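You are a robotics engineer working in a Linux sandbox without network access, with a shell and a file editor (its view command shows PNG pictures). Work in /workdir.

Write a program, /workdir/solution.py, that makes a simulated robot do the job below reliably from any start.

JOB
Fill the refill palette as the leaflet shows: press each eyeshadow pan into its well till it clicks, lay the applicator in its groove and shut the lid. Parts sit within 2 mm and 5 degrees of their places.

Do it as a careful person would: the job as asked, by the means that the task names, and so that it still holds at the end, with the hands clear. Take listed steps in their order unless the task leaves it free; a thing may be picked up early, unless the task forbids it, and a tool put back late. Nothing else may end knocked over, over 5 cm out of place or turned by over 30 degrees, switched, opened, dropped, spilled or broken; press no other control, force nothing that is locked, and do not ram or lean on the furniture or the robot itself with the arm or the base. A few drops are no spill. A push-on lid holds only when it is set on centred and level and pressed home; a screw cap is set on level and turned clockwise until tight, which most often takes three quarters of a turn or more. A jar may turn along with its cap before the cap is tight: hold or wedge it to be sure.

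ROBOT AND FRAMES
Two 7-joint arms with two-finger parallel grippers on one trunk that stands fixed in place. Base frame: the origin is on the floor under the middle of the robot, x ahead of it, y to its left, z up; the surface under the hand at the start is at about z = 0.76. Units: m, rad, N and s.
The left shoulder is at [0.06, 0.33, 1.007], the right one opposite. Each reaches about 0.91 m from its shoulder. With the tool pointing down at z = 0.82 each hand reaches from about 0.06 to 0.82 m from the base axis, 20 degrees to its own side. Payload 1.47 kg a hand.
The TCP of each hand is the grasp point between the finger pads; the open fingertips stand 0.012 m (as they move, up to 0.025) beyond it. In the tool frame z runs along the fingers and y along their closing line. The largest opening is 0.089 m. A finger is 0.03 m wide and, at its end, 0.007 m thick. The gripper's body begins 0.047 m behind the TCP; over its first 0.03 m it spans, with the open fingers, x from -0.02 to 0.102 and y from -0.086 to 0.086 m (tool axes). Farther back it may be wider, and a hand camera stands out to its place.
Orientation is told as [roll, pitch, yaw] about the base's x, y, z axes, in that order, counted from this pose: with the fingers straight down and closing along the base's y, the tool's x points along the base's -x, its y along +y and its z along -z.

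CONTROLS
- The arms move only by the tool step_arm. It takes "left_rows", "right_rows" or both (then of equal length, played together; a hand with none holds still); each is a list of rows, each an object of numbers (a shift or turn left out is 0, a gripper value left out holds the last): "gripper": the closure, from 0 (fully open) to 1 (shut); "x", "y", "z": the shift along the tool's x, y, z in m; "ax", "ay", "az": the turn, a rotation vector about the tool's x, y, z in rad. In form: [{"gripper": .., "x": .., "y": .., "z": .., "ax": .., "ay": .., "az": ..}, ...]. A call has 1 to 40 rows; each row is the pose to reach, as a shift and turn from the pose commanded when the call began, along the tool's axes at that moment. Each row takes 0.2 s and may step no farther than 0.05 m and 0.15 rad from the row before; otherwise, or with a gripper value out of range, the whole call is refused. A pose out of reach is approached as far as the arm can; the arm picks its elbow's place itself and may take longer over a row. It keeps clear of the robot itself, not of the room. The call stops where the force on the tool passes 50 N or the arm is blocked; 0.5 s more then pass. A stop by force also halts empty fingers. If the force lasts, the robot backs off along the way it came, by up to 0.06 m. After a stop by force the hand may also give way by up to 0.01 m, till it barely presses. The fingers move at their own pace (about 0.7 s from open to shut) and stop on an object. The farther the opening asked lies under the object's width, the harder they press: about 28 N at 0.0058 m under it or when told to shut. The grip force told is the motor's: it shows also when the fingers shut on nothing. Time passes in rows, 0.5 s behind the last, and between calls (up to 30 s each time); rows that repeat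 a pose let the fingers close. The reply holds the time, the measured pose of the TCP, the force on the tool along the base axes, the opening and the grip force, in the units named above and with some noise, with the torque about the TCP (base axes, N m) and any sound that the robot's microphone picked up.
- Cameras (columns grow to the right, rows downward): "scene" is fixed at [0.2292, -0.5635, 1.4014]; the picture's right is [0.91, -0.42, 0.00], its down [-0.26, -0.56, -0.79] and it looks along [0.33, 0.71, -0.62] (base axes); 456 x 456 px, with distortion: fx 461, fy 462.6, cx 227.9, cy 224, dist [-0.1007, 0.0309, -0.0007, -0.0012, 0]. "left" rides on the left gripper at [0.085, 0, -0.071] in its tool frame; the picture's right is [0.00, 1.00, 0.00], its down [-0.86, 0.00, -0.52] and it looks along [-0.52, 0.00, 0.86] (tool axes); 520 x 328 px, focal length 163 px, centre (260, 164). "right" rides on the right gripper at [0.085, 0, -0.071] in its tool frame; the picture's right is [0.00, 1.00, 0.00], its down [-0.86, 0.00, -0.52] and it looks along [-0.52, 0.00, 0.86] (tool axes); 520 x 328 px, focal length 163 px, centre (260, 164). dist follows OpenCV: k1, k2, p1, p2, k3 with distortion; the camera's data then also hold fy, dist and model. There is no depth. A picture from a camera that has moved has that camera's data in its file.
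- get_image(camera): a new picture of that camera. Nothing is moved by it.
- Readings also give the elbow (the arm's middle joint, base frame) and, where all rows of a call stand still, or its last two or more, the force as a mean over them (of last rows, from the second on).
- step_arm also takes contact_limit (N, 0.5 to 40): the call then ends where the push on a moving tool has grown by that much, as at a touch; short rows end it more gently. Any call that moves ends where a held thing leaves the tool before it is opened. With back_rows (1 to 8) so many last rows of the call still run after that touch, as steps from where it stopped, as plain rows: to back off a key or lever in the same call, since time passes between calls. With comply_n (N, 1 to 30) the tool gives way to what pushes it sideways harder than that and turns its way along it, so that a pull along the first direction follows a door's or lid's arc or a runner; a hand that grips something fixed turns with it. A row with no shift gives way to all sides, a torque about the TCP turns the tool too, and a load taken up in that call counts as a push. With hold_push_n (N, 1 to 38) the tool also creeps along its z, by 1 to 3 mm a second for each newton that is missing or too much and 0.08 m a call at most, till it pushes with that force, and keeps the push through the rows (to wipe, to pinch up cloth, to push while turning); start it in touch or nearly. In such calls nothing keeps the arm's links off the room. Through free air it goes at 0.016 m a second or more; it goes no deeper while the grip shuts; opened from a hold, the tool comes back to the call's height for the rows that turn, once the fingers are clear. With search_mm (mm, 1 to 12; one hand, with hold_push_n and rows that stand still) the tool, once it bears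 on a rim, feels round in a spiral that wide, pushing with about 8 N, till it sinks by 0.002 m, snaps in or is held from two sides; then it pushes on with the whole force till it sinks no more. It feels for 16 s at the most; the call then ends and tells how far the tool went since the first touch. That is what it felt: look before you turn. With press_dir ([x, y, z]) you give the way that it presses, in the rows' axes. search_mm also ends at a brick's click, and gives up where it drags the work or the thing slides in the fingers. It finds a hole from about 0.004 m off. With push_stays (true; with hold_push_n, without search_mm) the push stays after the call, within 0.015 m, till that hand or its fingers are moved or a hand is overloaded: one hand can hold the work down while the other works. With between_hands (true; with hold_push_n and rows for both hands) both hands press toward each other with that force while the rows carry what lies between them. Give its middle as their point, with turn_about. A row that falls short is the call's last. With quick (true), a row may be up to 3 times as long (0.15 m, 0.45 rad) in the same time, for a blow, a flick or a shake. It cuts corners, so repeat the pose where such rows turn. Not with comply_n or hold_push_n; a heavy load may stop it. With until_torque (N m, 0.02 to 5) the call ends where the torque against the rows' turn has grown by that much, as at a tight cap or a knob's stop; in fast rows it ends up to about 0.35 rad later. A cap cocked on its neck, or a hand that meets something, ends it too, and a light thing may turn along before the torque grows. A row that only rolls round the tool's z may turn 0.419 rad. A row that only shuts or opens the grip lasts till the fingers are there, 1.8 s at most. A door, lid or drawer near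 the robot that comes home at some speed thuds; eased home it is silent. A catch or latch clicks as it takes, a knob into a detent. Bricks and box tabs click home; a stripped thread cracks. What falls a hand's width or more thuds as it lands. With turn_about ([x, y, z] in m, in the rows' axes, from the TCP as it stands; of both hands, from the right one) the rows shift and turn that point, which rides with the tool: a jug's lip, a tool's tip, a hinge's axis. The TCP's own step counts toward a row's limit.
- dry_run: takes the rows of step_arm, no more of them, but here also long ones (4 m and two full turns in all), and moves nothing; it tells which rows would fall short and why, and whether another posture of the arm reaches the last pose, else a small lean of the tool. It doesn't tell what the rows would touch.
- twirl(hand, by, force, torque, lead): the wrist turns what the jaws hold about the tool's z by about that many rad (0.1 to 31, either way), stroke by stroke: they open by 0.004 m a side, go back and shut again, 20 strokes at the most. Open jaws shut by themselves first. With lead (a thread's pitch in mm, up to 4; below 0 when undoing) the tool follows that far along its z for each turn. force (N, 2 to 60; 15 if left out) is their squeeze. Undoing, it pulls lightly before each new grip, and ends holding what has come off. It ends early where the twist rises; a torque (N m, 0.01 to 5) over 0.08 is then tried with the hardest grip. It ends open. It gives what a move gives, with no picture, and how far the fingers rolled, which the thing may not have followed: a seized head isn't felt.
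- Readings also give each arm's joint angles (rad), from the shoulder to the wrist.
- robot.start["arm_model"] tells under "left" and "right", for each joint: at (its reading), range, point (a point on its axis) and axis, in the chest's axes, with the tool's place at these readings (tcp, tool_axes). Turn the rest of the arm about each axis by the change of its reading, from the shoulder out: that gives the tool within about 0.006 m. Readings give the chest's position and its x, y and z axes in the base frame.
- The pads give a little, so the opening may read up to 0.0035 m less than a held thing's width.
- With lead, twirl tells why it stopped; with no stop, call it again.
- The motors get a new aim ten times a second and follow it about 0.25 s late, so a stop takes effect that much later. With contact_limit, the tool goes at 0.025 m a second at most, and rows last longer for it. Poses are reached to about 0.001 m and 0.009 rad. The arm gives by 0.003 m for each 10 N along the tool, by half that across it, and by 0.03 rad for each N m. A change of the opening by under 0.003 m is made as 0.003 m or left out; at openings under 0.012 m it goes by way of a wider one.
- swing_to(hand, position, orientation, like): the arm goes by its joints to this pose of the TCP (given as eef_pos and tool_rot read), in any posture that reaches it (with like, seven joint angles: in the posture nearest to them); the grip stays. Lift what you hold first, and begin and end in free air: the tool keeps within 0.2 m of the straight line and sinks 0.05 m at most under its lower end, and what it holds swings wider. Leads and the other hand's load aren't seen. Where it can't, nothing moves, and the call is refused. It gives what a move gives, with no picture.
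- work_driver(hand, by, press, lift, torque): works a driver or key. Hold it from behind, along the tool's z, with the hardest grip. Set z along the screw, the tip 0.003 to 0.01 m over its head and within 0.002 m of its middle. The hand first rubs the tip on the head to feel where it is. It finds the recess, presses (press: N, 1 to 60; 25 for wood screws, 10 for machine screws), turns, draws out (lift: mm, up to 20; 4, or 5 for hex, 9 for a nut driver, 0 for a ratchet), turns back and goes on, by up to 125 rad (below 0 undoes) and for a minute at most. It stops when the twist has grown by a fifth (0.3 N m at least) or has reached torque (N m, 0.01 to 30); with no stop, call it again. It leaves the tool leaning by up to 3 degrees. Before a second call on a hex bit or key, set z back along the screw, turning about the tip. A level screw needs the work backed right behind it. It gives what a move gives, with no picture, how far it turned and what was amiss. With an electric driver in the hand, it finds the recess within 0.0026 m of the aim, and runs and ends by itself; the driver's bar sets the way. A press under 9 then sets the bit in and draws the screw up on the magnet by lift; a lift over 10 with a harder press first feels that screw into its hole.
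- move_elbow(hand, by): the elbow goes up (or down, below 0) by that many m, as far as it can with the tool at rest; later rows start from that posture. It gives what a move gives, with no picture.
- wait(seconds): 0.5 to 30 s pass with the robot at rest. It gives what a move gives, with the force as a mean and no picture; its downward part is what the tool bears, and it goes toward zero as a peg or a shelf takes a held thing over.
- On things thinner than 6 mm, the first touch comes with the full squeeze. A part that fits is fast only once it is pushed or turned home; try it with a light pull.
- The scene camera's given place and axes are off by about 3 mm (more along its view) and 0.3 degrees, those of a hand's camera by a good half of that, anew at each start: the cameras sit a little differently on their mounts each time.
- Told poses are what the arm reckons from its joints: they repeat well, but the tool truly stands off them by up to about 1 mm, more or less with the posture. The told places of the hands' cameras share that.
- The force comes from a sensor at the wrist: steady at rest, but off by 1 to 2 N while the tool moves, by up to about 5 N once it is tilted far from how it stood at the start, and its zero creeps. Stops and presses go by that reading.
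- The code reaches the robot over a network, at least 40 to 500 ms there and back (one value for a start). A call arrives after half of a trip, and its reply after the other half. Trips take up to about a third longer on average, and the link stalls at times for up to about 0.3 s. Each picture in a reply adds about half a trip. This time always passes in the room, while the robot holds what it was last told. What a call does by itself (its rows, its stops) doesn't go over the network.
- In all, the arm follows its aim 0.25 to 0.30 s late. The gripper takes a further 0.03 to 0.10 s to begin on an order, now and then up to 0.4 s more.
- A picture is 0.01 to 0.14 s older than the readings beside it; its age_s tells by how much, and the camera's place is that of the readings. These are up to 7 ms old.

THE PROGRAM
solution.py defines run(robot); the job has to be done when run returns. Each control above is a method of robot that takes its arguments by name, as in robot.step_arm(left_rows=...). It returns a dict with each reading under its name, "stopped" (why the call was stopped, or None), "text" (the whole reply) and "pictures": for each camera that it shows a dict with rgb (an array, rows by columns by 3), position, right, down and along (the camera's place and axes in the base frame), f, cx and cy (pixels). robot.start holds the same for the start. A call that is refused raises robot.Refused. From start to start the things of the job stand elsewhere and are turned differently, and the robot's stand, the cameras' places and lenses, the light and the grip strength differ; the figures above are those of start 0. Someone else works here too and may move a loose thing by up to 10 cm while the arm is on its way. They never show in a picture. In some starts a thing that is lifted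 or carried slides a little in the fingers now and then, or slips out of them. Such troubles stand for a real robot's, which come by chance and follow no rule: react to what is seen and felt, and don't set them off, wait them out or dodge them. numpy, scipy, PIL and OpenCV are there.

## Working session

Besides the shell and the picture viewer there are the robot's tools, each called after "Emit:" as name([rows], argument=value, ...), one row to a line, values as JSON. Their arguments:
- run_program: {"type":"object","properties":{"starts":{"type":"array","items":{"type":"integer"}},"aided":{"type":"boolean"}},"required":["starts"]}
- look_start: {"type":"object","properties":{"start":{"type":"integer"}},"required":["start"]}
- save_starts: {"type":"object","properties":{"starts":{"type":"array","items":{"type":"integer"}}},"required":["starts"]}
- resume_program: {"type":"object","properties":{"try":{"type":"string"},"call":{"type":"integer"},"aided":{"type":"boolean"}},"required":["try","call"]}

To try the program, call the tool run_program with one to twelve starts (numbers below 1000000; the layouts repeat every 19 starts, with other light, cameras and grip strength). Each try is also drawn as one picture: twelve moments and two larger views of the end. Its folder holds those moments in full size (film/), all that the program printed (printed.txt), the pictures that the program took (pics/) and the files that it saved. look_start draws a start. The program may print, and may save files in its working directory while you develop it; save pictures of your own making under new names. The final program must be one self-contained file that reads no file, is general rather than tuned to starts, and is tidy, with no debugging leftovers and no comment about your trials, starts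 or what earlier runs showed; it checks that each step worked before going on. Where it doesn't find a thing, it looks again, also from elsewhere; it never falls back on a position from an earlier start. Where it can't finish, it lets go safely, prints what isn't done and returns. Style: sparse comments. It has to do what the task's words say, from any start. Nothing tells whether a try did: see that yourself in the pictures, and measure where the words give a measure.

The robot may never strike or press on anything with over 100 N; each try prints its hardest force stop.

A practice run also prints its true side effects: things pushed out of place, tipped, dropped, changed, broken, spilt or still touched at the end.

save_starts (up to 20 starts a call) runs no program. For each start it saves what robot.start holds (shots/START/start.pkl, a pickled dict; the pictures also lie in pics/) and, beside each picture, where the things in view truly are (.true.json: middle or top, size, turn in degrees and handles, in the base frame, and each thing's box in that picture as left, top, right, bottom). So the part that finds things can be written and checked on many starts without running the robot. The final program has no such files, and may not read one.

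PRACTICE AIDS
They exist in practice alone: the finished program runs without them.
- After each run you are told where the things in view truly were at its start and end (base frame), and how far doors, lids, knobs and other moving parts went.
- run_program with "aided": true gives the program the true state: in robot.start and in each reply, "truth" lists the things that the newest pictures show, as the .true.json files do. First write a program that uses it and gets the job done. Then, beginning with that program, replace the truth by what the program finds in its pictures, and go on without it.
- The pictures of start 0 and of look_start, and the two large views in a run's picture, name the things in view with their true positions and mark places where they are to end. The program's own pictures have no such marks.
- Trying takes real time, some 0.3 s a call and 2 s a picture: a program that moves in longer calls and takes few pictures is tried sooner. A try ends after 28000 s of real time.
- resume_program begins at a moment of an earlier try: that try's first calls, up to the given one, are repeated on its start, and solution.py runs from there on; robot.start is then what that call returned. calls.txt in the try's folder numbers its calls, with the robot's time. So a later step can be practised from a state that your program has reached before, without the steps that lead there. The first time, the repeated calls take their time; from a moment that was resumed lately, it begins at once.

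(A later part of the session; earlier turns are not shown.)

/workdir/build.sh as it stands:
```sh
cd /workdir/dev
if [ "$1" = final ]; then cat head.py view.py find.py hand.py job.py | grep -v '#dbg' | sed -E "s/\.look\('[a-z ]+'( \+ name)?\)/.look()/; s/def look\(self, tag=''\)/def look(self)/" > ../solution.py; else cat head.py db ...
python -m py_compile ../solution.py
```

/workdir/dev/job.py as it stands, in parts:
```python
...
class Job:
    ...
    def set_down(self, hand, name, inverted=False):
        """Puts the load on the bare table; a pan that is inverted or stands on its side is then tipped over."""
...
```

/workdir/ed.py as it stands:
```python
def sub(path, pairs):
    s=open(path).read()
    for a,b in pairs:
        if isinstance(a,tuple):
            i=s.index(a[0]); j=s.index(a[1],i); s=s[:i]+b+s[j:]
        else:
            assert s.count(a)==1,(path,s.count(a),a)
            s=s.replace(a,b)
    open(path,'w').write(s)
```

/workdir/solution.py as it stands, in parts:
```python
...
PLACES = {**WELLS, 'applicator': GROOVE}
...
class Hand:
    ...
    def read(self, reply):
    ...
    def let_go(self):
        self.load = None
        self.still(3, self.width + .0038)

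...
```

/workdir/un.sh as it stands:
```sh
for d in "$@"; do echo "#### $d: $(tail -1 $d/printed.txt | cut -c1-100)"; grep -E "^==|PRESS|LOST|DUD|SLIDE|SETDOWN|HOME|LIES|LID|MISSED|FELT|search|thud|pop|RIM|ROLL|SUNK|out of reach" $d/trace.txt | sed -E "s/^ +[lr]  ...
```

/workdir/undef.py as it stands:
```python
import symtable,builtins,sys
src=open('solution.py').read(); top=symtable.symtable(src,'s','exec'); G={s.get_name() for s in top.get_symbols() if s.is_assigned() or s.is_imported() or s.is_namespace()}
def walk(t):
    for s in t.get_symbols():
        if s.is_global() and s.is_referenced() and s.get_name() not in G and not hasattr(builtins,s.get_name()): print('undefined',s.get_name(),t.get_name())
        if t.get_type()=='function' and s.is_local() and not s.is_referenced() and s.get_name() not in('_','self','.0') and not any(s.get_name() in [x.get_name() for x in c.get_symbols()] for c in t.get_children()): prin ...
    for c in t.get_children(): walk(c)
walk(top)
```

Emit:
run_program(starts=[85,86,87,88,89,90,91,92,93,94,95,96])

```text
start 85: the program ran to its end; ended at 602 s after 296 calls; force stops 0; side effects: none; picture: runs/030_start85/film.png
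truly, at the start (base frame, m): refill palette middle [0.609, 0.023, 0.765], turned 0.0 degrees; eyeshadow applicator middle [0.619, 0.274, 0.775], turned -105.0 degrees; cream eyeshadow pan middle [0.69, -0.197, 0.77], turned -95.0 degrees; yellow eyeshadow pan middle [0.671, 0.291, 0.77], turned -95.0 degrees; orange eyeshadow pan middle [0.632, -0.218, 0.77], turned -102.0 degrees; red eyeshadow pan middle [0.73, 0.3, 0.77], turned -116.0 degrees; pink eyeshadow pan middle [0.682, -0.251, 0.77], turned -88.0 degrees; green eyeshadow pan middle [0.699, -0.142, 0.77], turned -102.0 degrees; teal eyeshadow pan middle [0.716, 0.247, 0.77], turned -109.0 degrees; blue eyeshadow pan middle [0.642, -0.159, 0.77], turned -109.0 degrees; purple eyeshadow pan middle [0.656, 0.233, 0.77], turned -116.0 degrees; brown eyeshadow pan middle [0.701, 0.194, 0.77], turned -102.0 degrees; right refill tray middle [0.643, -0.189, 0.765], turned -99.0 degrees; stopwatch lanyard middle [0.633, -0.339, 0.763]; whistle middle [0.639, -0.366, 0.769], turned -100.0 degrees; knotted lanyard hank middle [0.668, -0.332, 0.767], turned -98.0 degrees
truly, at the end (base frame, m): refill palette middle [0.574, 0.019, 0.765], turned -1.0 degrees; eyeshadow applicator middle [0.573, -0.023, 0.77], turned 179.0 degrees; cream eyeshadow pan middle [0.5, 0.052, 0.773], turned -91.0 degrees; yellow eyeshadow pan middle [0.537, 0.052, 0.773], turned -90.0 degrees; orange eyeshadow pan middle [0.574, 0.051, 0.773], turned -91.0 degrees; red eyeshadow pan middle [0.611, 0.051, 0.773], turned 90.0 degrees; pink eyeshadow pan middle [0.648, 0.051, 0.773], turned -90.0 degrees; green eyeshadow pan middle [0.5, 0.012, 0.773], turned -91.0 degrees; teal eyeshadow pan middle [0.537, 0.012, 0.773], turned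 89.0 degrees; blue eyeshadow pan middle [0.574, 0.011, 0.773], turned -91.0 degrees; purple eyeshadow pan middle [0.611, 0.011, 0.773], turned 180.0 degrees; brown eyeshadow pan middle [0.648, 0.011, 0.773], turned 179.0 degrees; stopwatch lanyard middle [0.624, -0.41, 0.762]; stopwatch lanyard middle [0.629, -0.402, 0.763]; whistle middle [0.639, -0.366, 0.769], turned -100.0 degrees; stopwatch lanyard middle [0.633, -0.339, 0.763]
truly, parts that move: refill palette lid turns from 0 (shut) to 105 (open) degrees: 105 at the start, -0 to 105 on the way, -0 at the end
All pans and the applicator are in, and the lid is shut.

start 86: the program ran to its end; ended at 430 s after 224 calls; force stops 0; side effects: none; picture: runs/030_start86/film.png
truly, at the start (base frame, m): refill palette middle [0.6, -0.078, 0.765], turned -6.0 degrees; eyeshadow applicator middle [0.643, 0.147, 0.775], turned -85.0 degrees; cream eyeshadow pan middle [0.688, -0.262, 0.77], turned -89.0 degrees; yellow eyeshadow pan middle [0.686, 0.181, 0.77], turned -75.0 degrees; orange eyeshadow pan middle [0.633, -0.289, 0.77], turned -96.0 degrees; red eyeshadow pan middle [0.738, 0.21, 0.77], turned -96.0 degrees; pink eyeshadow pan middle [0.685, -0.317, 0.77], turned -82.0 degrees; green eyeshadow pan middle [0.691, -0.207, 0.77], turned -96.0 degrees; teal eyeshadow pan middle [0.742, 0.155, 0.77], turned -89.0 degrees; blue eyeshadow pan middle [0.635, -0.229, 0.77], turned -103.0 degrees; purple eyeshadow pan middle [0.691, 0.121, 0.77], turned -96.0 degrees; brown eyeshadow pan middle [0.747, 0.101, 0.77], turned -82.0 degrees; right refill tray middle [0.64, -0.26, 0.765], turned -93.0 degrees; refill palette lid middle [0.609, 0.002, 0.823], turned to 105.0 degrees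 (shut 0.0, open 105.0); stopwatch lanyard middle [0.633, -0.439, 0.763]; whistle middle [0.639, -0.466, 0.769], turned -100.0 degrees
truly, at the end (base frame, m): refill palette middle [0.563, -0.075, 0.765], turned -7.0 degrees; eyeshadow applicator middle [0.558, -0.116, 0.77], turned 174.0 degrees; cream eyeshadow pan middle [0.493, -0.034, 0.773], turned -97.0 degrees; yellow eyeshadow pan middle [0.53, -0.039, 0.773], turned -96.0 degrees; orange eyeshadow pan middle [0.567, -0.043, 0.773], turned -97.0 degrees; red eyeshadow pan middle [0.603, -0.047, 0.773], turned -97.0 degrees; pink eyeshadow pan middle [0.64, -0.051, 0.773], turned -97.0 degrees; green eyeshadow pan middle [0.489, -0.074, 0.773], turned -97.0 degrees; teal eyeshadow pan middle [0.525, -0.078, 0.773], turned -97.0 degrees; blue eyeshadow pan middle [0.562, -0.083, 0.773], turned -97.0 degrees; purple eyeshadow pan middle [0.599, -0.087, 0.773], turned 173.0 degrees; brown eyeshadow pan middle [0.636, -0.091, 0.773], turned 83.0 degrees; stopwatch lanyard middle [0.633, -0.439, 0.763]; stopwatch lanyard middle [0.637, -0.443, 0.762]; stopwatch lanyard middle [0.624, -0.51, 0.762]; whistle middle [0.639, -0.466, 0.769], turned -100.0 degrees
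truly, parts that move: refill palette lid turns from 0 (shut) to 105 (open) degrees: 105 at the start, -0 to 105 on the way, -0 at the end
All pans and the applicator are in, and the lid is shut.

start 87: the program ran to its end; ended at 437 s after 208 calls; force stops 0; side effects: none; picture: runs/030_start87/film.png
truly, at the start (base frame, m): refill palette middle [0.602, -0.021, 0.765], turned -88.0 degrees; eyeshadow applicator middle [0.571, 0.205, 0.775], turned -70.0 degrees; cream eyeshadow pan middle [0.647, -0.23, 0.77], turned -82.0 degrees; yellow eyeshadow pan middle [0.604, 0.249, 0.77], turned -60.0 degrees; orange eyeshadow pan middle [0.596, -0.264, 0.77], turned -89.0 degrees; red eyeshadow pan middle [0.646, 0.291, 0.77], turned -81.0 degrees; pink eyeshadow pan middle [0.652, -0.284, 0.77], turned -75.0 degrees; green eyeshadow pan middle [0.643, -0.175, 0.77], turned -89.0 degrees; teal eyeshadow pan middle [0.665, 0.239, 0.77], turned -74.0 degrees; blue eyeshadow pan middle [0.591, -0.204, 0.77], turned -96.0 degrees; purple eyeshadow pan middle [0.624, 0.192, 0.77], turned -81.0 degrees; brown eyeshadow pan middle [0.684, 0.187, 0.77], turned -67.0 degrees; refill palette lid middle [0.682, -0.019, 0.823], turned to 105.0 degrees (shut 0.0, open 105.0); left refill tray middle [0.62, 0.223, 0.765], turned -70.0 degrees; right refill tray middle [0.599, -0.234, 0.765], turned -85.0 degrees; stopwatch lanyard middle [0.583, -0.389, 0.763]
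truly, at the end (base frame, m): refill palette middle [0.599, -0.014, 0.765], turned -89.0 degrees; eyeshadow applicator middle [0.557, -0.015, 0.77], turned -88.0 degrees; cream eyeshadow pan middle [0.63, 0.061, 0.773], turned 1.0 degrees; yellow eyeshadow pan middle [0.631, 0.024, 0.773], turned -89.0 degrees; orange eyeshadow pan middle [0.631, -0.013, 0.773], turned 1.0 degrees; red eyeshadow pan middle [0.632, -0.05, 0.773], turned -89.0 degrees; pink eyeshadow pan middle [0.633, -0.087, 0.773], turned 1.0 degrees; green eyeshadow pan middle [0.59, 0.06, 0.773], turned -89.0 degrees; teal eyeshadow pan middle [0.591, 0.023, 0.773], turned -88.0 degrees; blue eyeshadow pan middle [0.591, -0.014, 0.773], turned -89.0 degrees; purple eyeshadow pan middle [0.592, -0.051, 0.773], turned 91.0 degrees; brown eyeshadow pan middle [0.593, -0.088, 0.773], turned -89.0 degrees; stopwatch lanyard middle [0.574, -0.46, 0.762]; stopwatch lanyard middle [0.578, -0.452, 0.763]; stopwatch lanyard middle [0.583, -0.389, 0.763]; whistle middle [0.589, -0.416, 0.769], turned -100.0 degrees
truly, parts that move: refill palette lid turns from 0 (shut) to 105 (open) degrees: 105 at the start, -0 to 105 on the way, -0 at the end
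All pans and the applicator are in, and the lid is shut.

start 88: the program ran to its end; ended at 493 s after 234 calls; force stops 0; side effects: none; picture: runs/030_start88/film.png
truly, at the start (base frame, m): refill palette middle [0.638, -0.014, 0.765], turned -102.0 degrees; eyeshadow applicator middle [0.61, 0.204, 0.775], turned -80.0 degrees; cream eyeshadow pan middle [0.717, -0.232, 0.77], turned -87.0 degrees; yellow eyeshadow pan middle [0.65, 0.242, 0.77], turned -69.0 degrees; orange eyeshadow pan middle [0.663, -0.261, 0.77], turned -94.0 degrees; red eyeshadow pan middle [0.698, 0.276, 0.77], turned -90.0 degrees; pink eyeshadow pan middle [0.717, -0.287, 0.77], turned -80.0 degrees; green eyeshadow pan middle [0.718, -0.177, 0.77], turned -94.0 degrees; teal eyeshadow pan middle [0.708, 0.222, 0.77], turned -83.0 degrees; blue eyeshadow pan middle [0.664, -0.201, 0.77], turned -101.0 degrees; purple eyeshadow pan middle [0.66, 0.183, 0.77], turned -90.0 degrees; brown eyeshadow pan middle [0.718, 0.168, 0.77], turned -76.0 degrees; right refill tray middle [0.669, -0.231, 0.765], turned -91.0 degrees; left refill tray middle [0.661, 0.213, 0.765], turned -80.0 degrees; refill palette lid middle [0.716, -0.03, 0.823], turned to 105.0 degrees (shut 0.0, open 105.0); stopwatch lanyard middle [0.633, -0.389, 0.763]
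truly, at the end (base frame, m): refill palette middle [0.611, -0.006, 0.765], turned -101.0 degrees; eyeshadow applicator middle [0.569, 0.003, 0.77], turned -101.0 degrees; cream eyeshadow pan middle [0.656, 0.061, 0.773], turned -102.0 degrees; yellow eyeshadow pan middle [0.649, 0.024, 0.773], turned -101.0 degrees; orange eyeshadow pan middle [0.642, -0.012, 0.773], turned 79.0 degrees; red eyeshadow pan middle [0.635, -0.048, 0.773], turned 169.0 degrees; pink eyeshadow pan middle [0.627, -0.084, 0.773], turned -11.0 degrees; green eyeshadow pan middle [0.617, 0.069, 0.773], turned 169.0 degrees; teal eyeshadow pan middle [0.61, 0.032, 0.773], turned -101.0 degrees; blue eyeshadow pan middle [0.603, -0.004, 0.773], turned 169.0 degrees; purple eyeshadow pan middle [0.595, -0.04, 0.773], turned -101.0 degrees; brown eyeshadow pan middle [0.588, -0.077, 0.773], turned -101.0 degrees; stopwatch lanyard middle [0.633, -0.389, 0.763]; whistle middle [0.639, -0.416, 0.769], turned -100.0 degrees; stopwatch lanyard middle [0.637, -0.393, 0.762]; little powder bowl middle [0.66, 0.46, 0.776], turned -90.0 degrees
truly, parts that move: refill palette lid turns from 0 (shut) to 105 (open) degrees: 105 at the start, -0 to 105 on the way, -0 at the end
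All pans and the applicator are in, and the lid is shut.

start 89: the program ran to its end; ended at 398 s after 198 calls; force stops 0; side effects: none; picture: runs/030_start89/film.png
truly, at the start (base frame, m): refill palette middle [0.517, -0.01, 0.765], turned -102.0 degrees; eyeshadow applicator middle [0.527, 0.222, 0.775], turned -83.0 degrees; cream eyeshadow pan middle [0.609, -0.249, 0.77], turned -91.0 degrees; yellow eyeshadow pan middle [0.569, 0.258, 0.77], turned -72.0 degrees; orange eyeshadow pan middle [0.553, -0.275, 0.77], turned -98.0 degrees; red eyeshadow pan middle [0.62, 0.289, 0.77], turned -93.0 degrees; pink eyeshadow pan middle [0.605, -0.304, 0.77], turned -84.0 degrees; green eyeshadow pan middle [0.613, -0.194, 0.77], turned -98.0 degrees; teal eyeshadow pan middle [0.626, 0.235, 0.77], turned -86.0 degrees; blue eyeshadow pan middle [0.558, -0.215, 0.77], turned -105.0 degrees; purple eyeshadow pan middle [0.577, 0.198, 0.77], turned -93.0 degrees; brown eyeshadow pan middle [0.633, 0.18, 0.77], turned -79.0 degrees; right refill tray middle [0.561, -0.245, 0.765], turned -94.0 degrees; knotted lanyard hank middle [0.568, -0.382, 0.767], turned -98.0 degrees; stopwatch lanyard middle [0.533, -0.389, 0.763]; stopwatch lanyard middle [0.537, -0.393, 0.762]
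truly, at the end (base frame, m): refill palette middle [0.518, -0.003, 0.765], turned -103.0 degrees; eyeshadow applicator middle [0.478, 0.006, 0.77], turned -103.0 degrees; cream eyeshadow pan middle [0.565, 0.062, 0.773], turned -103.0 degrees; yellow eyeshadow pan middle [0.557, 0.026, 0.773], turned -103.0 degrees; orange eyeshadow pan middle [0.549, -0.01, 0.773], turned -103.0 degrees; red eyeshadow pan middle [0.541, -0.046, 0.773], turned 167.0 degrees; pink eyeshadow pan middle [0.533, -0.082, 0.773], turned -12.0 degrees; green eyeshadow pan middle [0.526, 0.071, 0.773], turned -102.0 degrees; teal eyeshadow pan middle [0.518, 0.035, 0.773], turned -103.0 degrees; blue eyeshadow pan middle [0.51, -0.001, 0.773], turned -103.0 degrees; purple eyeshadow pan middle [0.502, -0.037, 0.773], turned -103.0 degrees; brown eyeshadow pan middle [0.494, -0.074, 0.773], turned -103.0 degrees; stopwatch lanyard middle [0.524, -0.46, 0.762]; stopwatch lanyard middle [0.528, -0.452, 0.763]; whistle middle [0.539, -0.416, 0.769], turned -100.0 degrees; stopwatch lanyard middle [0.533, -0.389, 0.763]
truly, parts that move: refill palette lid turns from 0 (shut) to 105 (open) degrees: 105 at the start, -0 to 105 on the way, -0 at the end
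All pans and the applicator are in, and the lid is shut.

start 90: the program ran to its end; ended at 448 s after 230 calls; force stops 0; side effects: none; picture: runs/030_start90/film.png
truly, at the start (base frame, m): refill palette middle [0.638, -0.062, 0.765], turned -81.0 degrees; eyeshadow applicator middle [0.588, 0.175, 0.775], turned -84.0 degrees; cream eyeshadow pan middle [0.671, -0.3, 0.77], turned -91.0 degrees; yellow eyeshadow pan middle [0.631, 0.21, 0.77], turned -74.0 degrees; orange eyeshadow pan middle [0.615, -0.326, 0.77], turned -98.0 degrees; red eyeshadow pan middle [0.682, 0.24, 0.77], turned -95.0 degrees; pink eyeshadow pan middle [0.667, -0.355, 0.77], turned -84.0 degrees; green eyeshadow pan middle [0.675, -0.245, 0.77], turned -98.0 degrees; teal eyeshadow pan middle [0.688, 0.186, 0.77], turned -88.0 degrees; blue eyeshadow pan middle [0.619, -0.266, 0.77], turned -105.0 degrees; purple eyeshadow pan middle [0.637, 0.15, 0.77], turned -95.0 degrees; brown eyeshadow pan middle [0.693, 0.131, 0.77], turned -81.0 degrees; left refill tray middle [0.64, 0.181, 0.765], turned -84.0 degrees; refill palette lid middle [0.717, -0.05, 0.823], turned to 105.0 degrees (shut 0.0, open 105.0); right refill tray middle [0.623, -0.296, 0.765], turned -94.0 degrees; stopwatch lanyard middle [0.583, -0.439, 0.763]
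truly, at the end (base frame, m): refill palette middle [0.606, -0.057, 0.765], turned -80.0 degrees; eyeshadow applicator middle [0.564, -0.065, 0.77], turned -80.0 degrees; cream eyeshadow pan middle [0.625, 0.021, 0.773], turned 9.0 degrees; yellow eyeshadow pan middle [0.632, -0.015, 0.773], turned -80.0 degrees; orange eyeshadow pan middle [0.638, -0.052, 0.773], turned -80.0 degrees; red eyeshadow pan middle [0.644, -0.088, 0.773], turned -170.0 degrees; pink eyeshadow pan middle [0.65, -0.125, 0.773], turned 10.0 degrees; green eyeshadow pan middle [0.586, 0.014, 0.773], turned -80.0 degrees; teal eyeshadow pan middle [0.592, -0.022, 0.773], turned -80.0 degrees; blue eyeshadow pan middle [0.599, -0.059, 0.773], turned -80.0 degrees; purple eyeshadow pan middle [0.605, -0.095, 0.773], turned -80.0 degrees; brown eyeshadow pan middle [0.611, -0.132, 0.773], turned -80.0 degrees; stopwatch lanyard middle [0.583, -0.439, 0.763]; stopwatch lanyard middle [0.587, -0.443, 0.762]; whistle middle [0.589, -0.466, 0.769], turned -100.0 degrees; little powder bowl middle [0.61, 0.41, 0.776], turned -90.0 degrees
truly, parts that move: refill palette lid turns from 0 (shut) to 105 (open) degrees: 105 at the start, -0 to 105 on the way, -0 at the end
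All pans and the applicator are in, and the lid is shut.

start 91: the program ran to its end; ended at 446 s after 206 calls; force stops 0; side effects: none; picture: runs/030_start91/film.png
truly, at the start (base frame, m): refill palette middle [0.55, -0.056, 0.765], turned 45.0 degrees; eyeshadow applicator middle [0.544, 0.206, 0.775], turned -97.0 degrees; cream eyeshadow pan middle [0.597, -0.283, 0.77], turned -82.0 degrees; yellow eyeshadow pan middle [0.593, 0.231, 0.77], turned -86.0 degrees; orange eyeshadow pan middle [0.546, -0.317, 0.77], turned -89.0 degrees; red eyeshadow pan middle [0.65, 0.249, 0.77], turned -107.0 degrees; pink eyeshadow pan middle [0.602, -0.338, 0.77], turned -75.0 degrees; green eyeshadow pan middle [0.593, -0.228, 0.77], turned -89.0 degrees; teal eyeshadow pan middle [0.643, 0.194, 0.77], turned -100.0 degrees; blue eyeshadow pan middle [0.541, -0.257, 0.77], turned -96.0 degrees; purple eyeshadow pan middle [0.586, 0.171, 0.77], turned -107.0 degrees; brown eyeshadow pan middle [0.637, 0.14, 0.77], turned -93.0 degrees; refill palette lid middle [0.493, 0.001, 0.823], turned to 105.0 degrees (shut 0.0, open 105.0); right refill tray middle [0.55, -0.286, 0.765], turned -86.0 degrees; left refill tray middle [0.596, 0.2, 0.765], turned -97.0 degrees; stopwatch lanyard middle [0.533, -0.439, 0.763]
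truly, at the end (base frame, m): refill palette middle [0.537, -0.054, 0.765], turned 43.0 degrees; eyeshadow applicator middle [0.566, -0.083, 0.77], turned 43.0 degrees; cream eyeshadow pan middle [0.461, -0.081, 0.773], turned -47.0 degrees; yellow eyeshadow pan middle [0.488, -0.056, 0.773], turned -136.0 degrees; orange eyeshadow pan middle [0.515, -0.03, 0.773], turned -47.0 degrees; red eyeshadow pan middle [0.542, -0.005, 0.773], turned -137.0 degrees; pink eyeshadow pan middle [0.569, 0.021, 0.773], turned -47.0 degrees; green eyeshadow pan middle [0.489, -0.11, 0.773], turned -47.0 degrees; teal eyeshadow pan middle [0.516, -0.085, 0.773], turned -137.0 degrees; blue eyeshadow pan middle [0.542, -0.059, 0.773], turned -47.0 degrees; purple eyeshadow pan middle [0.569, -0.034, 0.773], turned -136.0 degrees; brown eyeshadow pan middle [0.596, -0.009, 0.773], turned -46.0 degrees; stopwatch lanyard middle [0.533, -0.439, 0.763]; stopwatch lanyard middle [0.537, -0.443, 0.762]; whistle middle [0.539, -0.466, 0.769], turned -100.0 degrees; little powder bowl middle [0.56, 0.41, 0.776], turned -90.0 degrees
truly, parts that move: refill palette lid turns from 0 (shut) to 105 (open) degrees: 105 at the start, -0 to 105 on the way, -0 at the end
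All pans and the applicator are in, and the lid is shut.

start 92: the program ran to its end; ended at 498 s after 224 calls; force stops 0; side effects: none; picture: runs/030_start92/film.png
truly, at the start (base frame, m): refill palette middle [0.566, -0.022, 0.765], turned -172.0 degrees; eyeshadow applicator middle [0.578, 0.205, 0.775], turned -62.0 degrees; cream eyeshadow pan middle [0.654, -0.232, 0.77], turned -85.0 degrees; yellow eyeshadow pan middle [0.605, 0.253, 0.77], turned -52.0 degrees; orange eyeshadow pan middle [0.6, -0.264, 0.77], turned -92.0 degrees; red eyeshadow pan middle [0.641, 0.301, 0.77], turned -73.0 degrees; pink eyeshadow pan middle [0.655, -0.287, 0.77], turned -78.0 degrees; green eyeshadow pan middle [0.652, -0.177, 0.77], turned -92.0 degrees; teal eyeshadow pan middle [0.667, 0.252, 0.77], turned -66.0 degrees; blue eyeshadow pan middle [0.599, -0.204, 0.77], turned -99.0 degrees; purple eyeshadow pan middle [0.633, 0.2, 0.77], turned -73.0 degrees; brown eyeshadow pan middle [0.692, 0.203, 0.77], turned -59.0 degrees; refill palette lid middle [0.577, -0.101, 0.823], turned to 105.0 degrees (shut 0.0, open 105.0); right refill tray middle [0.606, -0.234, 0.765], turned -89.0 degrees; stopwatch lanyard middle [0.583, -0.389, 0.763]; stopwatch lanyard middle [0.587, -0.393, 0.762]
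truly, at the end (base frame, m): refill palette middle [0.568, -0.022, 0.765], turned -173.0 degrees; eyeshadow applicator middle [0.564, 0.02, 0.77], turned -173.0 degrees; cream eyeshadow pan middle [0.646, -0.045, 0.773], turned -173.0 degrees; yellow eyeshadow pan middle [0.609, -0.049, 0.773], turned -83.0 degrees; orange eyeshadow pan middle [0.572, -0.054, 0.773], turned -83.0 degrees; red eyeshadow pan middle [0.536, -0.058, 0.773], turned -83.0 degrees; pink eyeshadow pan middle [0.499, -0.063, 0.773], turned -83.0 degrees; green eyeshadow pan middle [0.641, -0.005, 0.773], turned 97.0 degrees; teal eyeshadow pan middle [0.604, -0.009, 0.773], turned -83.0 degrees; blue eyeshadow pan middle [0.567, -0.014, 0.773], turned 97.0 degrees; purple eyeshadow pan middle [0.531, -0.018, 0.773], turned -83.0 degrees; brown eyeshadow pan middle [0.494, -0.023, 0.773], turned -83.0 degrees; stopwatch lanyard middle [0.583, -0.389, 0.763]; whistle middle [0.589, -0.416, 0.769], turned -100.0 degrees; stopwatch lanyard middle [0.587, -0.393, 0.762]; little powder bowl middle [0.61, 0.46, 0.776], turned -90.0 degrees
truly, parts that move: refill palette lid turns from 0 (shut) to 105 (open) degrees: 105 at the start, -0 to 105 on the way, -0 at the end
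All pans and the applicator are in, and the lid is shut.

start 93: the program ran to its end; ended at 505 s after 231 calls; force stops 0; side effects: none; picture: runs/030_start93/film.png
truly, at the start (base frame, m): refill palette middle [0.55, 0.063, 0.765], turned -158.0 degrees; eyeshadow applicator middle [0.525, 0.264, 0.775], turned -76.0 degrees; cream eyeshadow pan middle [0.606, -0.141, 0.77], turned -89.0 degrees; yellow eyeshadow pan middle [0.563, 0.304, 0.77], turned -65.0 degrees; orange eyeshadow pan middle [0.55, -0.169, 0.77], turned -96.0 degrees; red eyeshadow pan middle [0.609, 0.341, 0.77], turned -86.0 degrees; pink eyeshadow pan middle [0.603, -0.196, 0.77], turned -82.0 degrees; green eyeshadow pan middle [0.608, -0.086, 0.77], turned -96.0 degrees; teal eyeshadow pan middle [0.622, 0.288, 0.77], turned -79.0 degrees; blue eyeshadow pan middle [0.553, -0.109, 0.77], turned -103.0 degrees; purple eyeshadow pan middle [0.577, 0.246, 0.77], turned -86.0 degrees; brown eyeshadow pan middle [0.636, 0.235, 0.77], turned -72.0 degrees; refill palette lid middle [0.58, -0.011, 0.823], turned to 105.0 degrees (shut 0.0, open 105.0); right refill tray middle [0.558, -0.139, 0.765], turned -93.0 degrees; stopwatch lanyard middle [0.533, -0.339, 0.763]; knotted lanyard hank middle [0.568, -0.332, 0.767], turned -98.0 degrees
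truly, at the end (base frame, m): refill palette middle [0.554, 0.063, 0.765], turned -158.0 degrees; eyeshadow applicator middle [0.54, 0.102, 0.77], turned -159.0 degrees; cream eyeshadow pan middle [0.635, 0.06, 0.773], turned -159.0 degrees; yellow eyeshadow pan middle [0.601, 0.046, 0.773], turned -69.0 degrees; orange eyeshadow pan middle [0.566, 0.033, 0.773], turned -158.0 degrees; red eyeshadow pan middle [0.532, 0.019, 0.773], turned -68.0 degrees; pink eyeshadow pan middle [0.497, 0.006, 0.773], turned -68.0 degrees; green eyeshadow pan middle [0.62, 0.097, 0.773], turned 112.0 degrees; teal eyeshadow pan middle [0.586, 0.084, 0.773], turned -69.0 degrees; blue eyeshadow pan middle [0.551, 0.07, 0.773], turned 112.0 degrees; purple eyeshadow pan middle [0.517, 0.056, 0.773], turned -68.0 degrees; brown eyeshadow pan middle [0.483, 0.043, 0.773], turned -69.0 degrees; stopwatch lanyard middle [0.524, -0.41, 0.762]; stopwatch lanyard middle [0.529, -0.402, 0.763]; whistle middle [0.539, -0.366, 0.769], turned -100.0 degrees; stopwatch lanyard middle [0.533, -0.339, 0.763]
truly, parts that move: refill palette lid turns from 0 (shut) to 105 (open) degrees: 105 at the start, -0 to 105 on the way, -0 at the end; stopwatch reset button slides from 0 (shut) to 2 (open) mm: -0 at the start, -0 to -0 on the way, -0 at the end
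All pans and the applicator are in, and the lid is shut.

start 94: the program ran to its end; ended at 415 s after 205 calls; force stops 0; side effects: none; picture: runs/030_start94/film.png
truly, at the start (base frame, m): refill palette middle [0.513, 0.052, 0.765], turned -161.0 degrees; eyeshadow applicator middle [0.531, 0.266, 0.775], turned -93.0 degrees; cream eyeshadow pan middle [0.597, -0.183, 0.77], turned -92.0 degrees; yellow eyeshadow pan middle [0.578, 0.293, 0.77], turned -83.0 degrees; orange eyeshadow pan middle [0.54, -0.207, 0.77], turned -99.0 degrees; red eyeshadow pan middle [0.633, 0.315, 0.77], turned -104.0 degrees; pink eyeshadow pan middle [0.592, -0.237, 0.77], turned -85.0 degrees; green eyeshadow pan middle [0.603, -0.128, 0.77], turned -99.0 degrees; teal eyeshadow pan middle [0.63, 0.26, 0.77], turned -97.0 degrees; blue eyeshadow pan middle [0.546, -0.147, 0.77], turned -106.0 degrees; purple eyeshadow pan middle [0.575, 0.233, 0.77], turned -104.0 degrees; brown eyeshadow pan middle [0.627, 0.205, 0.77], turned -90.0 degrees; refill palette lid middle [0.539, -0.023, 0.823], turned to 105.0 degrees (shut 0.0, open 105.0); right refill tray middle [0.549, -0.178, 0.765], turned -96.0 degrees; left refill tray middle [0.583, 0.263, 0.765], turned -93.0 degrees; stopwatch lanyard middle [0.533, -0.339, 0.763]
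truly, at the end (base frame, m): refill palette middle [0.519, 0.055, 0.765], turned -162.0 degrees; eyeshadow applicator middle [0.507, 0.095, 0.77], turned -163.0 degrees; cream eyeshadow pan middle [0.599, 0.047, 0.773], turned -72.0 degrees; yellow eyeshadow pan middle [0.564, 0.036, 0.773], turned -72.0 degrees; orange eyeshadow pan middle [0.529, 0.024, 0.773], turned -72.0 degrees; red eyeshadow pan middle [0.494, 0.013, 0.773], turned -162.0 degrees; pink eyeshadow pan middle [0.458, 0.002, 0.773], turned -72.0 degrees; green eyeshadow pan middle [0.587, 0.085, 0.773], turned -162.0 degrees; teal eyeshadow pan middle [0.552, 0.074, 0.773], turned -73.0 degrees; blue eyeshadow pan middle [0.517, 0.062, 0.773], turned 18.0 degrees; purple eyeshadow pan middle [0.481, 0.051, 0.773], turned -72.0 degrees; brown eyeshadow pan middle [0.446, 0.04, 0.773], turned -72.0 degrees; stopwatch lanyard middle [0.524, -0.41, 0.762]; stopwatch lanyard middle [0.529, -0.402, 0.763]; whistle middle [0.539, -0.366, 0.769], turned -100.0 degrees; stopwatch lanyard middle [0.533, -0.339, 0.763]
truly, parts that move: refill palette lid turns from 0 (shut) to 105 (open) degrees: 105 at the start, -0 to 105 on the way, -0 at the end; stopwatch reset button slides from 0 (shut) to 2 (open) mm: -0 at the start, -0 to -0 on the way, -0 at the end
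All pans and the applicator are in, and the lid is shut.

start 95: the program ran to its end; ended at 414 s after 204 calls; force stops 0; side effects: none; picture: runs/030_start95/film.png
truly, at the start (base frame, m): refill palette middle [0.513, 0.096, 0.765], turned 158.0 degrees; eyeshadow applicator middle [0.535, 0.297, 0.775], turned -72.0 degrees; cream eyeshadow pan middle [0.615, -0.147, 0.77], turned -89.0 degrees; yellow eyeshadow pan middle [0.569, 0.34, 0.77], turned -61.0 degrees; orange eyeshadow pan middle [0.56, -0.175, 0.77], turned -96.0 degrees; red eyeshadow pan middle [0.613, 0.381, 0.77], turned -82.0 degrees; pink eyeshadow pan middle [0.613, -0.202, 0.77], turned -82.0 degrees; green eyeshadow pan middle [0.617, -0.092, 0.77], turned -96.0 degrees; teal eyeshadow pan middle [0.63, 0.328, 0.77], turned -75.0 degrees; blue eyeshadow pan middle [0.562, -0.115, 0.77], turned -103.0 degrees; purple eyeshadow pan middle [0.588, 0.283, 0.77], turned -82.0 degrees; brown eyeshadow pan middle [0.647, 0.276, 0.77], turned -68.0 degrees; left refill tray middle [0.584, 0.313, 0.765], turned -72.0 degrees; refill palette lid middle [0.483, 0.021, 0.823], turned to 105.0 degrees (shut 0.0, open 105.0); right refill tray middle [0.567, -0.145, 0.765], turned -92.0 degrees; stopwatch lanyard middle [0.533, -0.289, 0.763]
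truly, at the end (base frame, m): refill palette middle [0.516, 0.098, 0.765], turned 155.0 degrees; eyeshadow applicator middle [0.533, 0.136, 0.77], turned -25.0 degrees; cream eyeshadow pan middle [0.569, 0.037, 0.773], turned 65.0 degrees; yellow eyeshadow pan middle [0.536, 0.053, 0.773], turned -115.0 degrees; orange eyeshadow pan middle [0.502, 0.068, 0.773], turned -25.0 degrees; red eyeshadow pan middle [0.469, 0.084, 0.773], turned -115.0 degrees; pink eyeshadow pan middle [0.435, 0.099, 0.773], turned -115.0 degrees; green eyeshadow pan middle [0.586, 0.074, 0.773], turned -115.0 degrees; teal eyeshadow pan middle [0.553, 0.089, 0.773], turned -115.0 degrees; blue eyeshadow pan middle [0.519, 0.105, 0.773], turned 65.0 degrees; purple eyeshadow pan middle [0.485, 0.12, 0.773], turned -115.0 degrees; brown eyeshadow pan middle [0.452, 0.136, 0.773], turned -114.0 degrees; stopwatch lanyard middle [0.524, -0.36, 0.762]; stopwatch lanyard middle [0.529, -0.352, 0.763]; whistle middle [0.539, -0.316, 0.769], turned -100.0 degrees; stopwatch middle [0.572, -0.367, 0.769], turned -94.0 degrees
truly, parts that move: refill palette lid turns from 0 (shut) to 105 (open) degrees: 105 at the start, -0 to 105 on the way, -0 at the end
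All pans and the applicator are in, and the lid is shut.

start 96: the program ran to its end; ended at 434 s after 209 calls; force stops 0; side effects: none; picture: runs/030_start96/film.png
truly, at the start (base frame, m): refill palette middle [0.558, 0.039, 0.765], turned 103.0 degrees; eyeshadow applicator middle [0.584, 0.262, 0.775], turned -86.0 degrees; cream eyeshadow pan middle [0.648, -0.189, 0.77], turned -86.0 degrees; yellow eyeshadow pan middle [0.627, 0.296, 0.77], turned -75.0 degrees; orange eyeshadow pan middle [0.594, -0.219, 0.77], turned -93.0 degrees; red eyeshadow pan middle [0.679, 0.325, 0.77], turned -96.0 degrees; pink eyeshadow pan middle [0.648, -0.244, 0.77], turned -79.0 degrees; green eyeshadow pan middle [0.648, -0.134, 0.77], turned -93.0 degrees; teal eyeshadow pan middle [0.683, 0.27, 0.77], turned -89.0 degrees; blue eyeshadow pan middle [0.594, -0.159, 0.77], turned -100.0 degrees; purple eyeshadow pan middle [0.632, 0.236, 0.77], turned -96.0 degrees; brown eyeshadow pan middle [0.688, 0.215, 0.77], turned -82.0 degrees; refill palette lid middle [0.48, 0.021, 0.823], turned to 105.0 degrees (shut 0.0, open 105.0); left refill tray middle [0.636, 0.266, 0.765], turned -86.0 degrees; right refill tray middle [0.6, -0.189, 0.765], turned -90.0 degrees; stopwatch lanyard middle [0.583, -0.339, 0.763]
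truly, at the end (base frame, m): refill palette middle [0.554, 0.031, 0.765], turned 103.0 degrees; eyeshadow applicator middle [0.596, 0.041, 0.77], turned -77.0 degrees; cream eyeshadow pan middle [0.54, -0.048, 0.773], turned 13.0 degrees; yellow eyeshadow pan middle [0.532, -0.012, 0.773], turned -77.0 degrees; orange eyeshadow pan middle [0.523, 0.024, 0.773], turned -78.0 degrees; red eyeshadow pan middle [0.515, 0.06, 0.773], turned -167.0 degrees; pink eyeshadow pan middle [0.507, 0.096, 0.773], turned 13.0 degrees; green eyeshadow pan middle [0.579, -0.039, 0.773], turned -167.0 degrees; teal eyeshadow pan middle [0.571, -0.003, 0.773], turned -77.0 degrees; blue eyeshadow pan middle [0.562, 0.033, 0.773], turned -77.0 degrees; purple eyeshadow pan middle [0.554, 0.069, 0.773], turned -77.0 degrees; brown eyeshadow pan middle [0.546, 0.105, 0.773], turned -77.0 degrees; stopwatch lanyard middle [0.574, -0.41, 0.762]; stopwatch lanyard middle [0.579, -0.402, 0.763]; whistle middle [0.589, -0.366, 0.769], turned -100.0 degrees; stopwatch lanyard middle [0.583, -0.339, 0.763]
truly, parts that move: refill palette lid turns from 0 (shut) to 105 (open) degrees: 105 at the start, -0 to 105 on the way, -0 at the end
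All pans and the applicator are in, and the lid is shut.
```

```bash
cd /workdir && sh un.sh runs/030_*
```

```text
#### runs/030_start85: All pans and the applicator are in, and the lid is shut.
|cr SLIDE [-50. 0.] r0.0 |ye l-0.1 |or r1.0 |re LOST s22 FELT 783.5 SETDOWN 765.8 False False FELT 772.6 RIM 0.15 l0.0 |pi r0.0 |gr r0.3 |te LOST s40 s41 s42 s43 FELT 787.7 SETDOWN 779.8 False True FELT 773.8 RIM -0.11 r-0.3 |bl r0.0 |pu l1.6 |br l-0.2 SLIDE [25. 0.3] |ap LIES -0.7 -0.1 SUNK 773.8 |li 0.7830 ['click']
#### runs/030_start86: All pans and the applicator are in, and the lid is shut.
|cr SLIDE [-60. 0.] r-0.4 |ye l-0.0 |or r-0.0 |re l0.0 |pi r-0.8 |gr r0.0 |te l-0.0 |bl r-0.4 |pu l0.2 |br l-0.0 SLIDE [35.1 0.2] |ap LIES -0.5 -0.2 SUNK 773.4 |li 0.7827 ['click']
#### runs/030_start87: All pans and the applicator are in, and the lid is shut.
|cr r-0.3 |ye l0.0 |or r-0.1 |re l0.2 |pi r-0.0 |gr r-0.3 |te l-0.1 |bl r0.1 |pu DUD s39 FELT 777.2 RIM 0.19 l-0.7 |br l-0.1 |ap LIES -0.0 0.2 SUNK 774.7 |li 0.7830 ['click']
#### runs/030_start88: All pans and the applicator are in, and the lid is shut.
|cr SLIDE [-50. 0.] r-0.2 |ye l0.1 |or r0.1 |re l0.0 |pi r0.1 |gr r0.2 |te l0.2 |bl r-0.1 |pu l0.3 |br s44 FELT 776.8 RIM -0.72 l-0.2 SLIDE [25.2 -0. ] |ap LIES 0.5 -0.4 SUNK 773.9 |li 0.7834 ['click']
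#### runs/030_start89: All pans and the applicator are in, and the lid is shut.
|cr r0.0 |ye l-0.3 |or r1.0 |re l0.1 |pi r-0.1 |gr r0.1 |te l-0.1 |bl r0.2 |pu l-0.2 |br l2.0 |ap LIES 0.3 0.7 SUNK 773.9 |li 0.7829 ['click']
#### runs/030_start90: All pans and the applicator are in, and the lid is shut.
|cr SLIDE [-70. 0.] @ r-0.4 |ye l0.0 |or r0.2 |re l-0.3 |pi r-0.0 |gr r-0.1 |te l0.1 |bl r-0.2 |pu l-0.0 |br l-0.3 SLIDE [45.2 -0.3] |ap LIES 0.0 -0.5 SUNK 774.4 |li 0.7828 ['click']
#### runs/030_start91: All pans and the applicator are in, and the lid is shut.
|cr @ r-0.4 |ye l-0.3 |or @ r-0.5 |re l0.2 |pi @ r-0.6 |gr @ r-1.5 |te l-0.2 |bl @ r0.1 |pu l-0.3 |br l-0.2 |ap LIES 0.2 -0.0 SUNK 774.1 |li 0.7832 ['click']
#### runs/030_start92: All pans and the applicator are in, and the lid is shut.
|cr r-0.2 |ye l0.1 |or @ r6.1 [] SETDOWN 766.8 False False FELT 773.2 RIM -0.06 @ r-0.3 |re l-0.3 |pi r-0.2 |gr r-0.2 |te l0.1 |bl r-0.1 |pu l-0.3 |br l-0.4 |ap LIES 0.3 0.4 SUNK 774.6 |li 0.7836 ['click']
#### runs/030_start93: All pans and the applicator are in, and the lid is shut.
|cr r-0.3 |ye l0.0 |or LOST s16 FELT 763.6 DUD s18 FELT 772.8 RIM 0.04 l-0.1 |re l-0.3 |pi r-0.4 |gr @ r-0.3 |te l-0.1 |bl @ r-0.5 |pu l-0.1 |br l0.1 |ap LIES -0.5 0.9 SUNK 774.2 |li 0.7832 ['click']
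#### runs/030_start94: All pans and the applicator are in, and the lid is shut.
|cr r0.1 |ye l-0.0 |or @ r0.1 |re l0.2 |pi @ r-0.2 |gr r-1.0 |te l0.1 |bl @ r-0.8 |pu l-0.2 |br @ l-0.7 |ap LIES 0.3 0.4 SUNK 773.9 |li 0.7830 ['click']
#### runs/030_start95: All pans and the applicator are in, and the lid is shut.
|cr @ r-0.4 |ye l0.1 |or @ r-0.2 |re l0.0 |pi r0.1 |gr r-0.3 |te l0.0 |bl r-0.0 |pu l0.1 |br @ l-2.3 |ap LIES 0.0 -0.1 SUNK 774.5 |li 0.7837 ['click']
#### runs/030_start96: All pans and the applicator are in, and the lid is shut.
|cr @ r0.1 |ye l0.0 |or @ r-0.1 |re l0.0 |pi @ r-0.5 |gr r0.1 |te l0.2 |bl @ r-0.2 |pu l0.1 |br l-0.2 |ap LIES 1.5 -1.6 LIES 0.8 -1.6 SUNK 774.4 |li 0.7834 ['click']
```

```bash
cd /workdir && for d in runs/01[6-9]_* runs/02[0-6]_*; do grep -hE "SEAT applicator|LIES" $d/trace.txt 2>/dev/null | paste -sd' ' | tr -s ' ' | sed "s|^|$d|; s/SEAT applicator/T/g" | grep " T " | cut -c1-220; done; sed -n '/== applicator/,/== lid/p' runs/028_start78/trace.txt | cut -c1-170
```

```text
runs/016_start45 T [ 0.3 -0.1] 0.77 0 LIES -0.4 0.8 T [ 0.3 -0.1] 0.77 0
runs/016_start52 T [-0.4 -0.2] 0.77 0 LIES 0.1 1.7 T [-0.4 -0.2] 0.77 0
runs/016_start54 T [-0.2 -0.3] 0.77 0 LIES -0.7 -0.8 T [-0.2 -0.3] 0.77 0
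runs/019_start53 T [ 0.8 -0.4] 0.77 0 LIES 0.1 -0.2 T [ 0.8 -0.4] 0.77 0
runs/022_start58 T [7. 1.4] 0.773 3 LIES 6.2 0.3 T [-0.2 1. ] 0.77 0 LIES 0.5 0.1 T [-0.2 1. ] 0.77 0 T [3.9 1.1] 0.77 0 LIES 3.2 0.2 T [1.7 0.6] 0.77 0 LIES 1.5 -0.1 T [0.7 0.8] 0.77 0 LIES 1.0 0.0 T [-2.2 1.5] 0.77 0 L
runs/022_start61 T [-5.2 0.7] 0.773 3 LIES -5.7 -0.9 T [-0.8 0.2] 0.77 0 LIES -0.7 -0.4 T [-0.8 0.2] 0.77 0 T [ 1.5 -0. ] 0.77 0 LIES 2.0 -0.1 T [-0.8 0.2] 0.77 0 LIES -1.0 -0.1 T [-3. 0.5] 0.77 0 LIES -2.7 -0.1 T [-0.8 
runs/022_start64 T [ 7. -0.2] 0.773 3 LIES 9.8 -0.6 T [-2.4 -0.9] 0.77 0 LIES -3.2 -0.6 T [-2.4 -0.9] 0.77 0 LIES -2.7 -0.6 T [-2.4 -0.9] 0.77 0 LIES -2.5 -0.9 T [-1.9 -0. ] 0.77 0 LIES -1.7 0.1 T [ 0.3 -0.1] 0.77 0 LIES
runs/022_start66 T [ 6.7 -0.9] 0.773 3 LIES 7.0 -1.0 T [-0.3 -0. ] 0.77 0 LIES -1.2 -0.3 T [-0.3 -0. ] 0.77 0 T [1.7 0. ] 0.77 0 LIES 1.0 -0.7 T [-1.3 -0. ] 0.77 0 LIES -2.0 -0.5 T [-1.3 -0. ] 0.77 0 LIES -1.7 -0.4 T [-1
runs/023_start58 T [ 6.6 -0.6] 0.773 3 LIES 5.5 -1.1 T [ 1.5 -0.4] 0.77 0 LIES 2.0 -1.9 T [-1.7 -0.7] 0.77 0 LIES -1.0 -2.0 T [-1.7 -0.7] 0.77 0 T [ 3.4 -0.9] 0.77 0 LIES 3.5 -2.2 T [ 1.5 -0.4] 0.77 0 LIES 1.3 -2.1 T [-2
runs/023_start64 T [ 7. -0.2] 0.773 3 LIES 7.0 -0.6 T [-2.8 0.5] 0.77 0 LIES -3.0 0.3 T [ 0.3 -0.1] 0.77 0 LIES -0.0 0.2 T [ 0.3 -0.1] 0.77 0 T [ 0.3 -0.1] 0.77 0 LIES 0.2 0.1 T [-3. 0.9] 0.77 0 LIES -3.3 0.6 T [-3. 0.9]
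runs/025_start55 T [ 0.2 -0.4] 0.77 180 LIES 0.3 0.1 T [ 0.2 -0.4] 0.77 180
== applicator
    l t373.4 n29 [518.3 268.5 812.9] y263.9 l-0.0 j[-0.2  0.2  0.3]-1.66 f[0. 0. 0.] w24.0  
  look 46 above applicator side 0.5
  found applicator [522.3 271.1  86.9] err None 0.36
    l t375.8 n4 [522.7 271.7 786.6] y266.9 l-0.0 j[-0.3  0.2  0.4]-1.75 f[-0.4  0.  -0.1] w24.0  
    l t377.8 n5 [522.9 271.2 773.7] y266.9 l-0.0 j[-0.2  0.3  0.4]-1.77 f[-0.2 -0.1 -0.1] w24.0 {'contact_limit': 3} 
    l t379.1 n1 [523.1 271.3 774.1] y266.9 l-0.0 j[-0.2  0.3  0.4]-1.77 f[-0.1 -0.1  0.1] w9.0  
  look 47 gripped applicator side 0.5
  HELD applicator [-0.3 -0.  -5.7]
  ROUTE 0.8 2
    l t386.2 n28 [636.4 153.6 800.3] y106.2 l-0.1 j[-0.3  0.8  0.8]0.64 f[-0.3  0.1 -0.1] w9.0  
    l t389.6 n13 [536.8   2.9 795.1] y36.8 l0.2 j[-0.2  0.8  1. ]1.42 f[ 0.1  0.  -0.5] w9.0  
  look 48 hover side 0.5
  found palette [509.7  36.4  36.8] err None 570 278 0.9 -0.8
    l t392.6 n7 [535.6   2.9 781.2] y36.8 l0.3 j[-0.2  0.8  1. ]1.40 f[ 0.1 -0.2 -0.1] w9.0  
    l t394.7 n6 [534.1   2.3 771.9] y36.8 l-0.4 j[-0.2  0.9  1. ]1.41 f[-0.1 -0.2 -0.1] w9.0 {'contact_limit': 3} 
    l t396.4 n3 [534.1   2.3 772. ] y36.8 l-0.4 j[-0.2  0.9  1. ]1.41 f[-0.1 -0.1  0. ] w12.8  
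    l t398.1 n4 [534.    2.7 800.3] y36.8 l-0.4 j[-0.2  0.8  1. ]1.43 f[ 0.3 -0.3 -0.8] w12.8  
    l t399.4 n2 [535.1   2.7 821.6] y36.8 l0.2 j[-0.2  0.8  1. ]1.44 f[-0.2  0.3 -0.2] w12.8  
  look 49 hover side 0.5
  found palette [509.3  36.1  36.8] err None 706 372 0.92 -1.2
  found applicator [533.9   1.1  37.1] err None 0.58
  LIES -1.3 -0.7
    l t402.1 n5 [534.6   2.4 785. ] y36.8 l0.2 j[-0.2  0.8  1. ]1.40 f[-0.2  0.3 -0.3] w0.0  
    l t403.9 n5 [534.8   1.6 774.3] y36.8 l0.2 j[-0.2  0.9  1. ]1.40 f[-0.1  0.   0.6] w0.0 {'contact_limit': 3} stopped in row 5 (left hand): the force on the tool chang
  SUNK 774.3
    l t405.7 n4 [534.6   2.1 801.4] y36.8 l0.2 j[-0.2  0.8  1. ]1.42 f[ 0.2 -0.2  0. ] w0.0  
  look 50 seated applicator side 0.5
  found palette [509.6  36.1  36.9] err None 671 356 0.93 -1.2
== lid
```

```bash
cd /workdir && sh build.sh final && grep -nE '#' solution.py; grep -nE 'print|open\(|pickle|truth|note\(|trace|dbg' solution.py; awk 'length>120' solution.py; wc solution.py; sed -n '/def shut_lid/,$p' solution.py; python undef.py | grep undefined; python - <<'E'
import re
s=open('/workdir/solution.py').read()
print('triple blank', len(re.findall(r'\n\n\n\n',s)), 'blank pairs in classes', len(re.findall(r'\n\n\n    ',s)))
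E
```

```text
11:# Heights of the table, a tray's floor, the palette's top, a seated pan and the shut lid.
19:# Tints relative to the tablecloth, in the leaflet's order: the row by the hinge, then the front row.
30:# Without the steel rim of its face, a pan's colour reaches out farther than this.
575:    # Room to move
666:    # Finding things
791:    # Sliding the palette
854:    # Picking
899:                # Glare on a pan that lies face down hides its colour.
918:            # A low grip that is too wide has caught a tray's rim as well.
929:    # Things that have been moved or have fallen
1017:    # Putting in
1035:            # A fallen pan that goes down without a click lies face down.
1140:    # The lid
1209:        print(f'Stopped: {trouble}. Not done: {", ".join(left)}.')
1211:        print('All pans and the applicator are in, and the lid is shut.')
 1212  7532 60836 solution.py
    def shut_lid(self):
        for _ in range(3):
            hand, yaw = self.lower_lid()
            hand.heard.clear()
            hand.move(hand.near(self.spot((0, -.05), TOP + .048, yaw)), width=0)
            self.lid_down = hand.touch(SHUT - .004) > SHUT - .002
            for force in (4, 8, 14, 22):
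                if self.lid_down and ('click' not in hand.heard or hand.pose[2] > SHUT + .002):
                    hand.push(force)
            shut = self.lid_down and hand.pose[2] < SHUT + (.002 if 'click' in hand.heard else .0008)
            hand.rise(TOP + .06)
            if shut:
                return
            if self.lid_down:
                break
        raise Unfinished('the lid did not click shut')

    def work(self):
        self.survey()
        for colour in WELLS:
            self.fill(colour)
        self.slide_back()
        self.fill('applicator')
        self.shut_lid()

    def leave(self):
        """Puts down whatever is still held and takes the hands clear."""
        for hand in self.hands:
            with contextlib.suppress(Dropped, hand.robot.Refused):
                if hand.load is not None:
                    self.set_down(hand, next(name for name in PLACES if name not in self.filled))
        for hand in self.hands:
            with contextlib.suppress(Dropped, hand.robot.Refused):
                self.park(hand)


def run(robot):
    job = Job(robot)
    try:
        job.work()
    except Exception as trouble:
        left = [title(name) for name in PLACES if name not in job.filled] + ['lid']
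        print(f'Stopped: {trouble}. Not done: {", ".join(left)}.')
    else:
        print('All pans and the applicator are in, and the lid is shut.')
    job.leave()
triple blank 0 blank pairs in classes 0
```

```bash
cd /workdir && python - <<'E'
from ed import sub
sub('dev/job.py',[
("""                    self.set_down(hand, next(name for name in PLACES if name not in self.filled))
""","""                    self.set_down(hand, next(name for name in PLACES if name not in self.filled))
                elif not hand.parked:
                    hand.let_go()
"""),
])
E
sh build.sh final && cp solution.py final_v1.py && python undef.py | grep undefined; python -c "print([s%19 for s in range(4001,4013)])"
```

```text
[11, 12, 13, 14, 15, 16, 17, 18, 0, 1, 2, 3]
```

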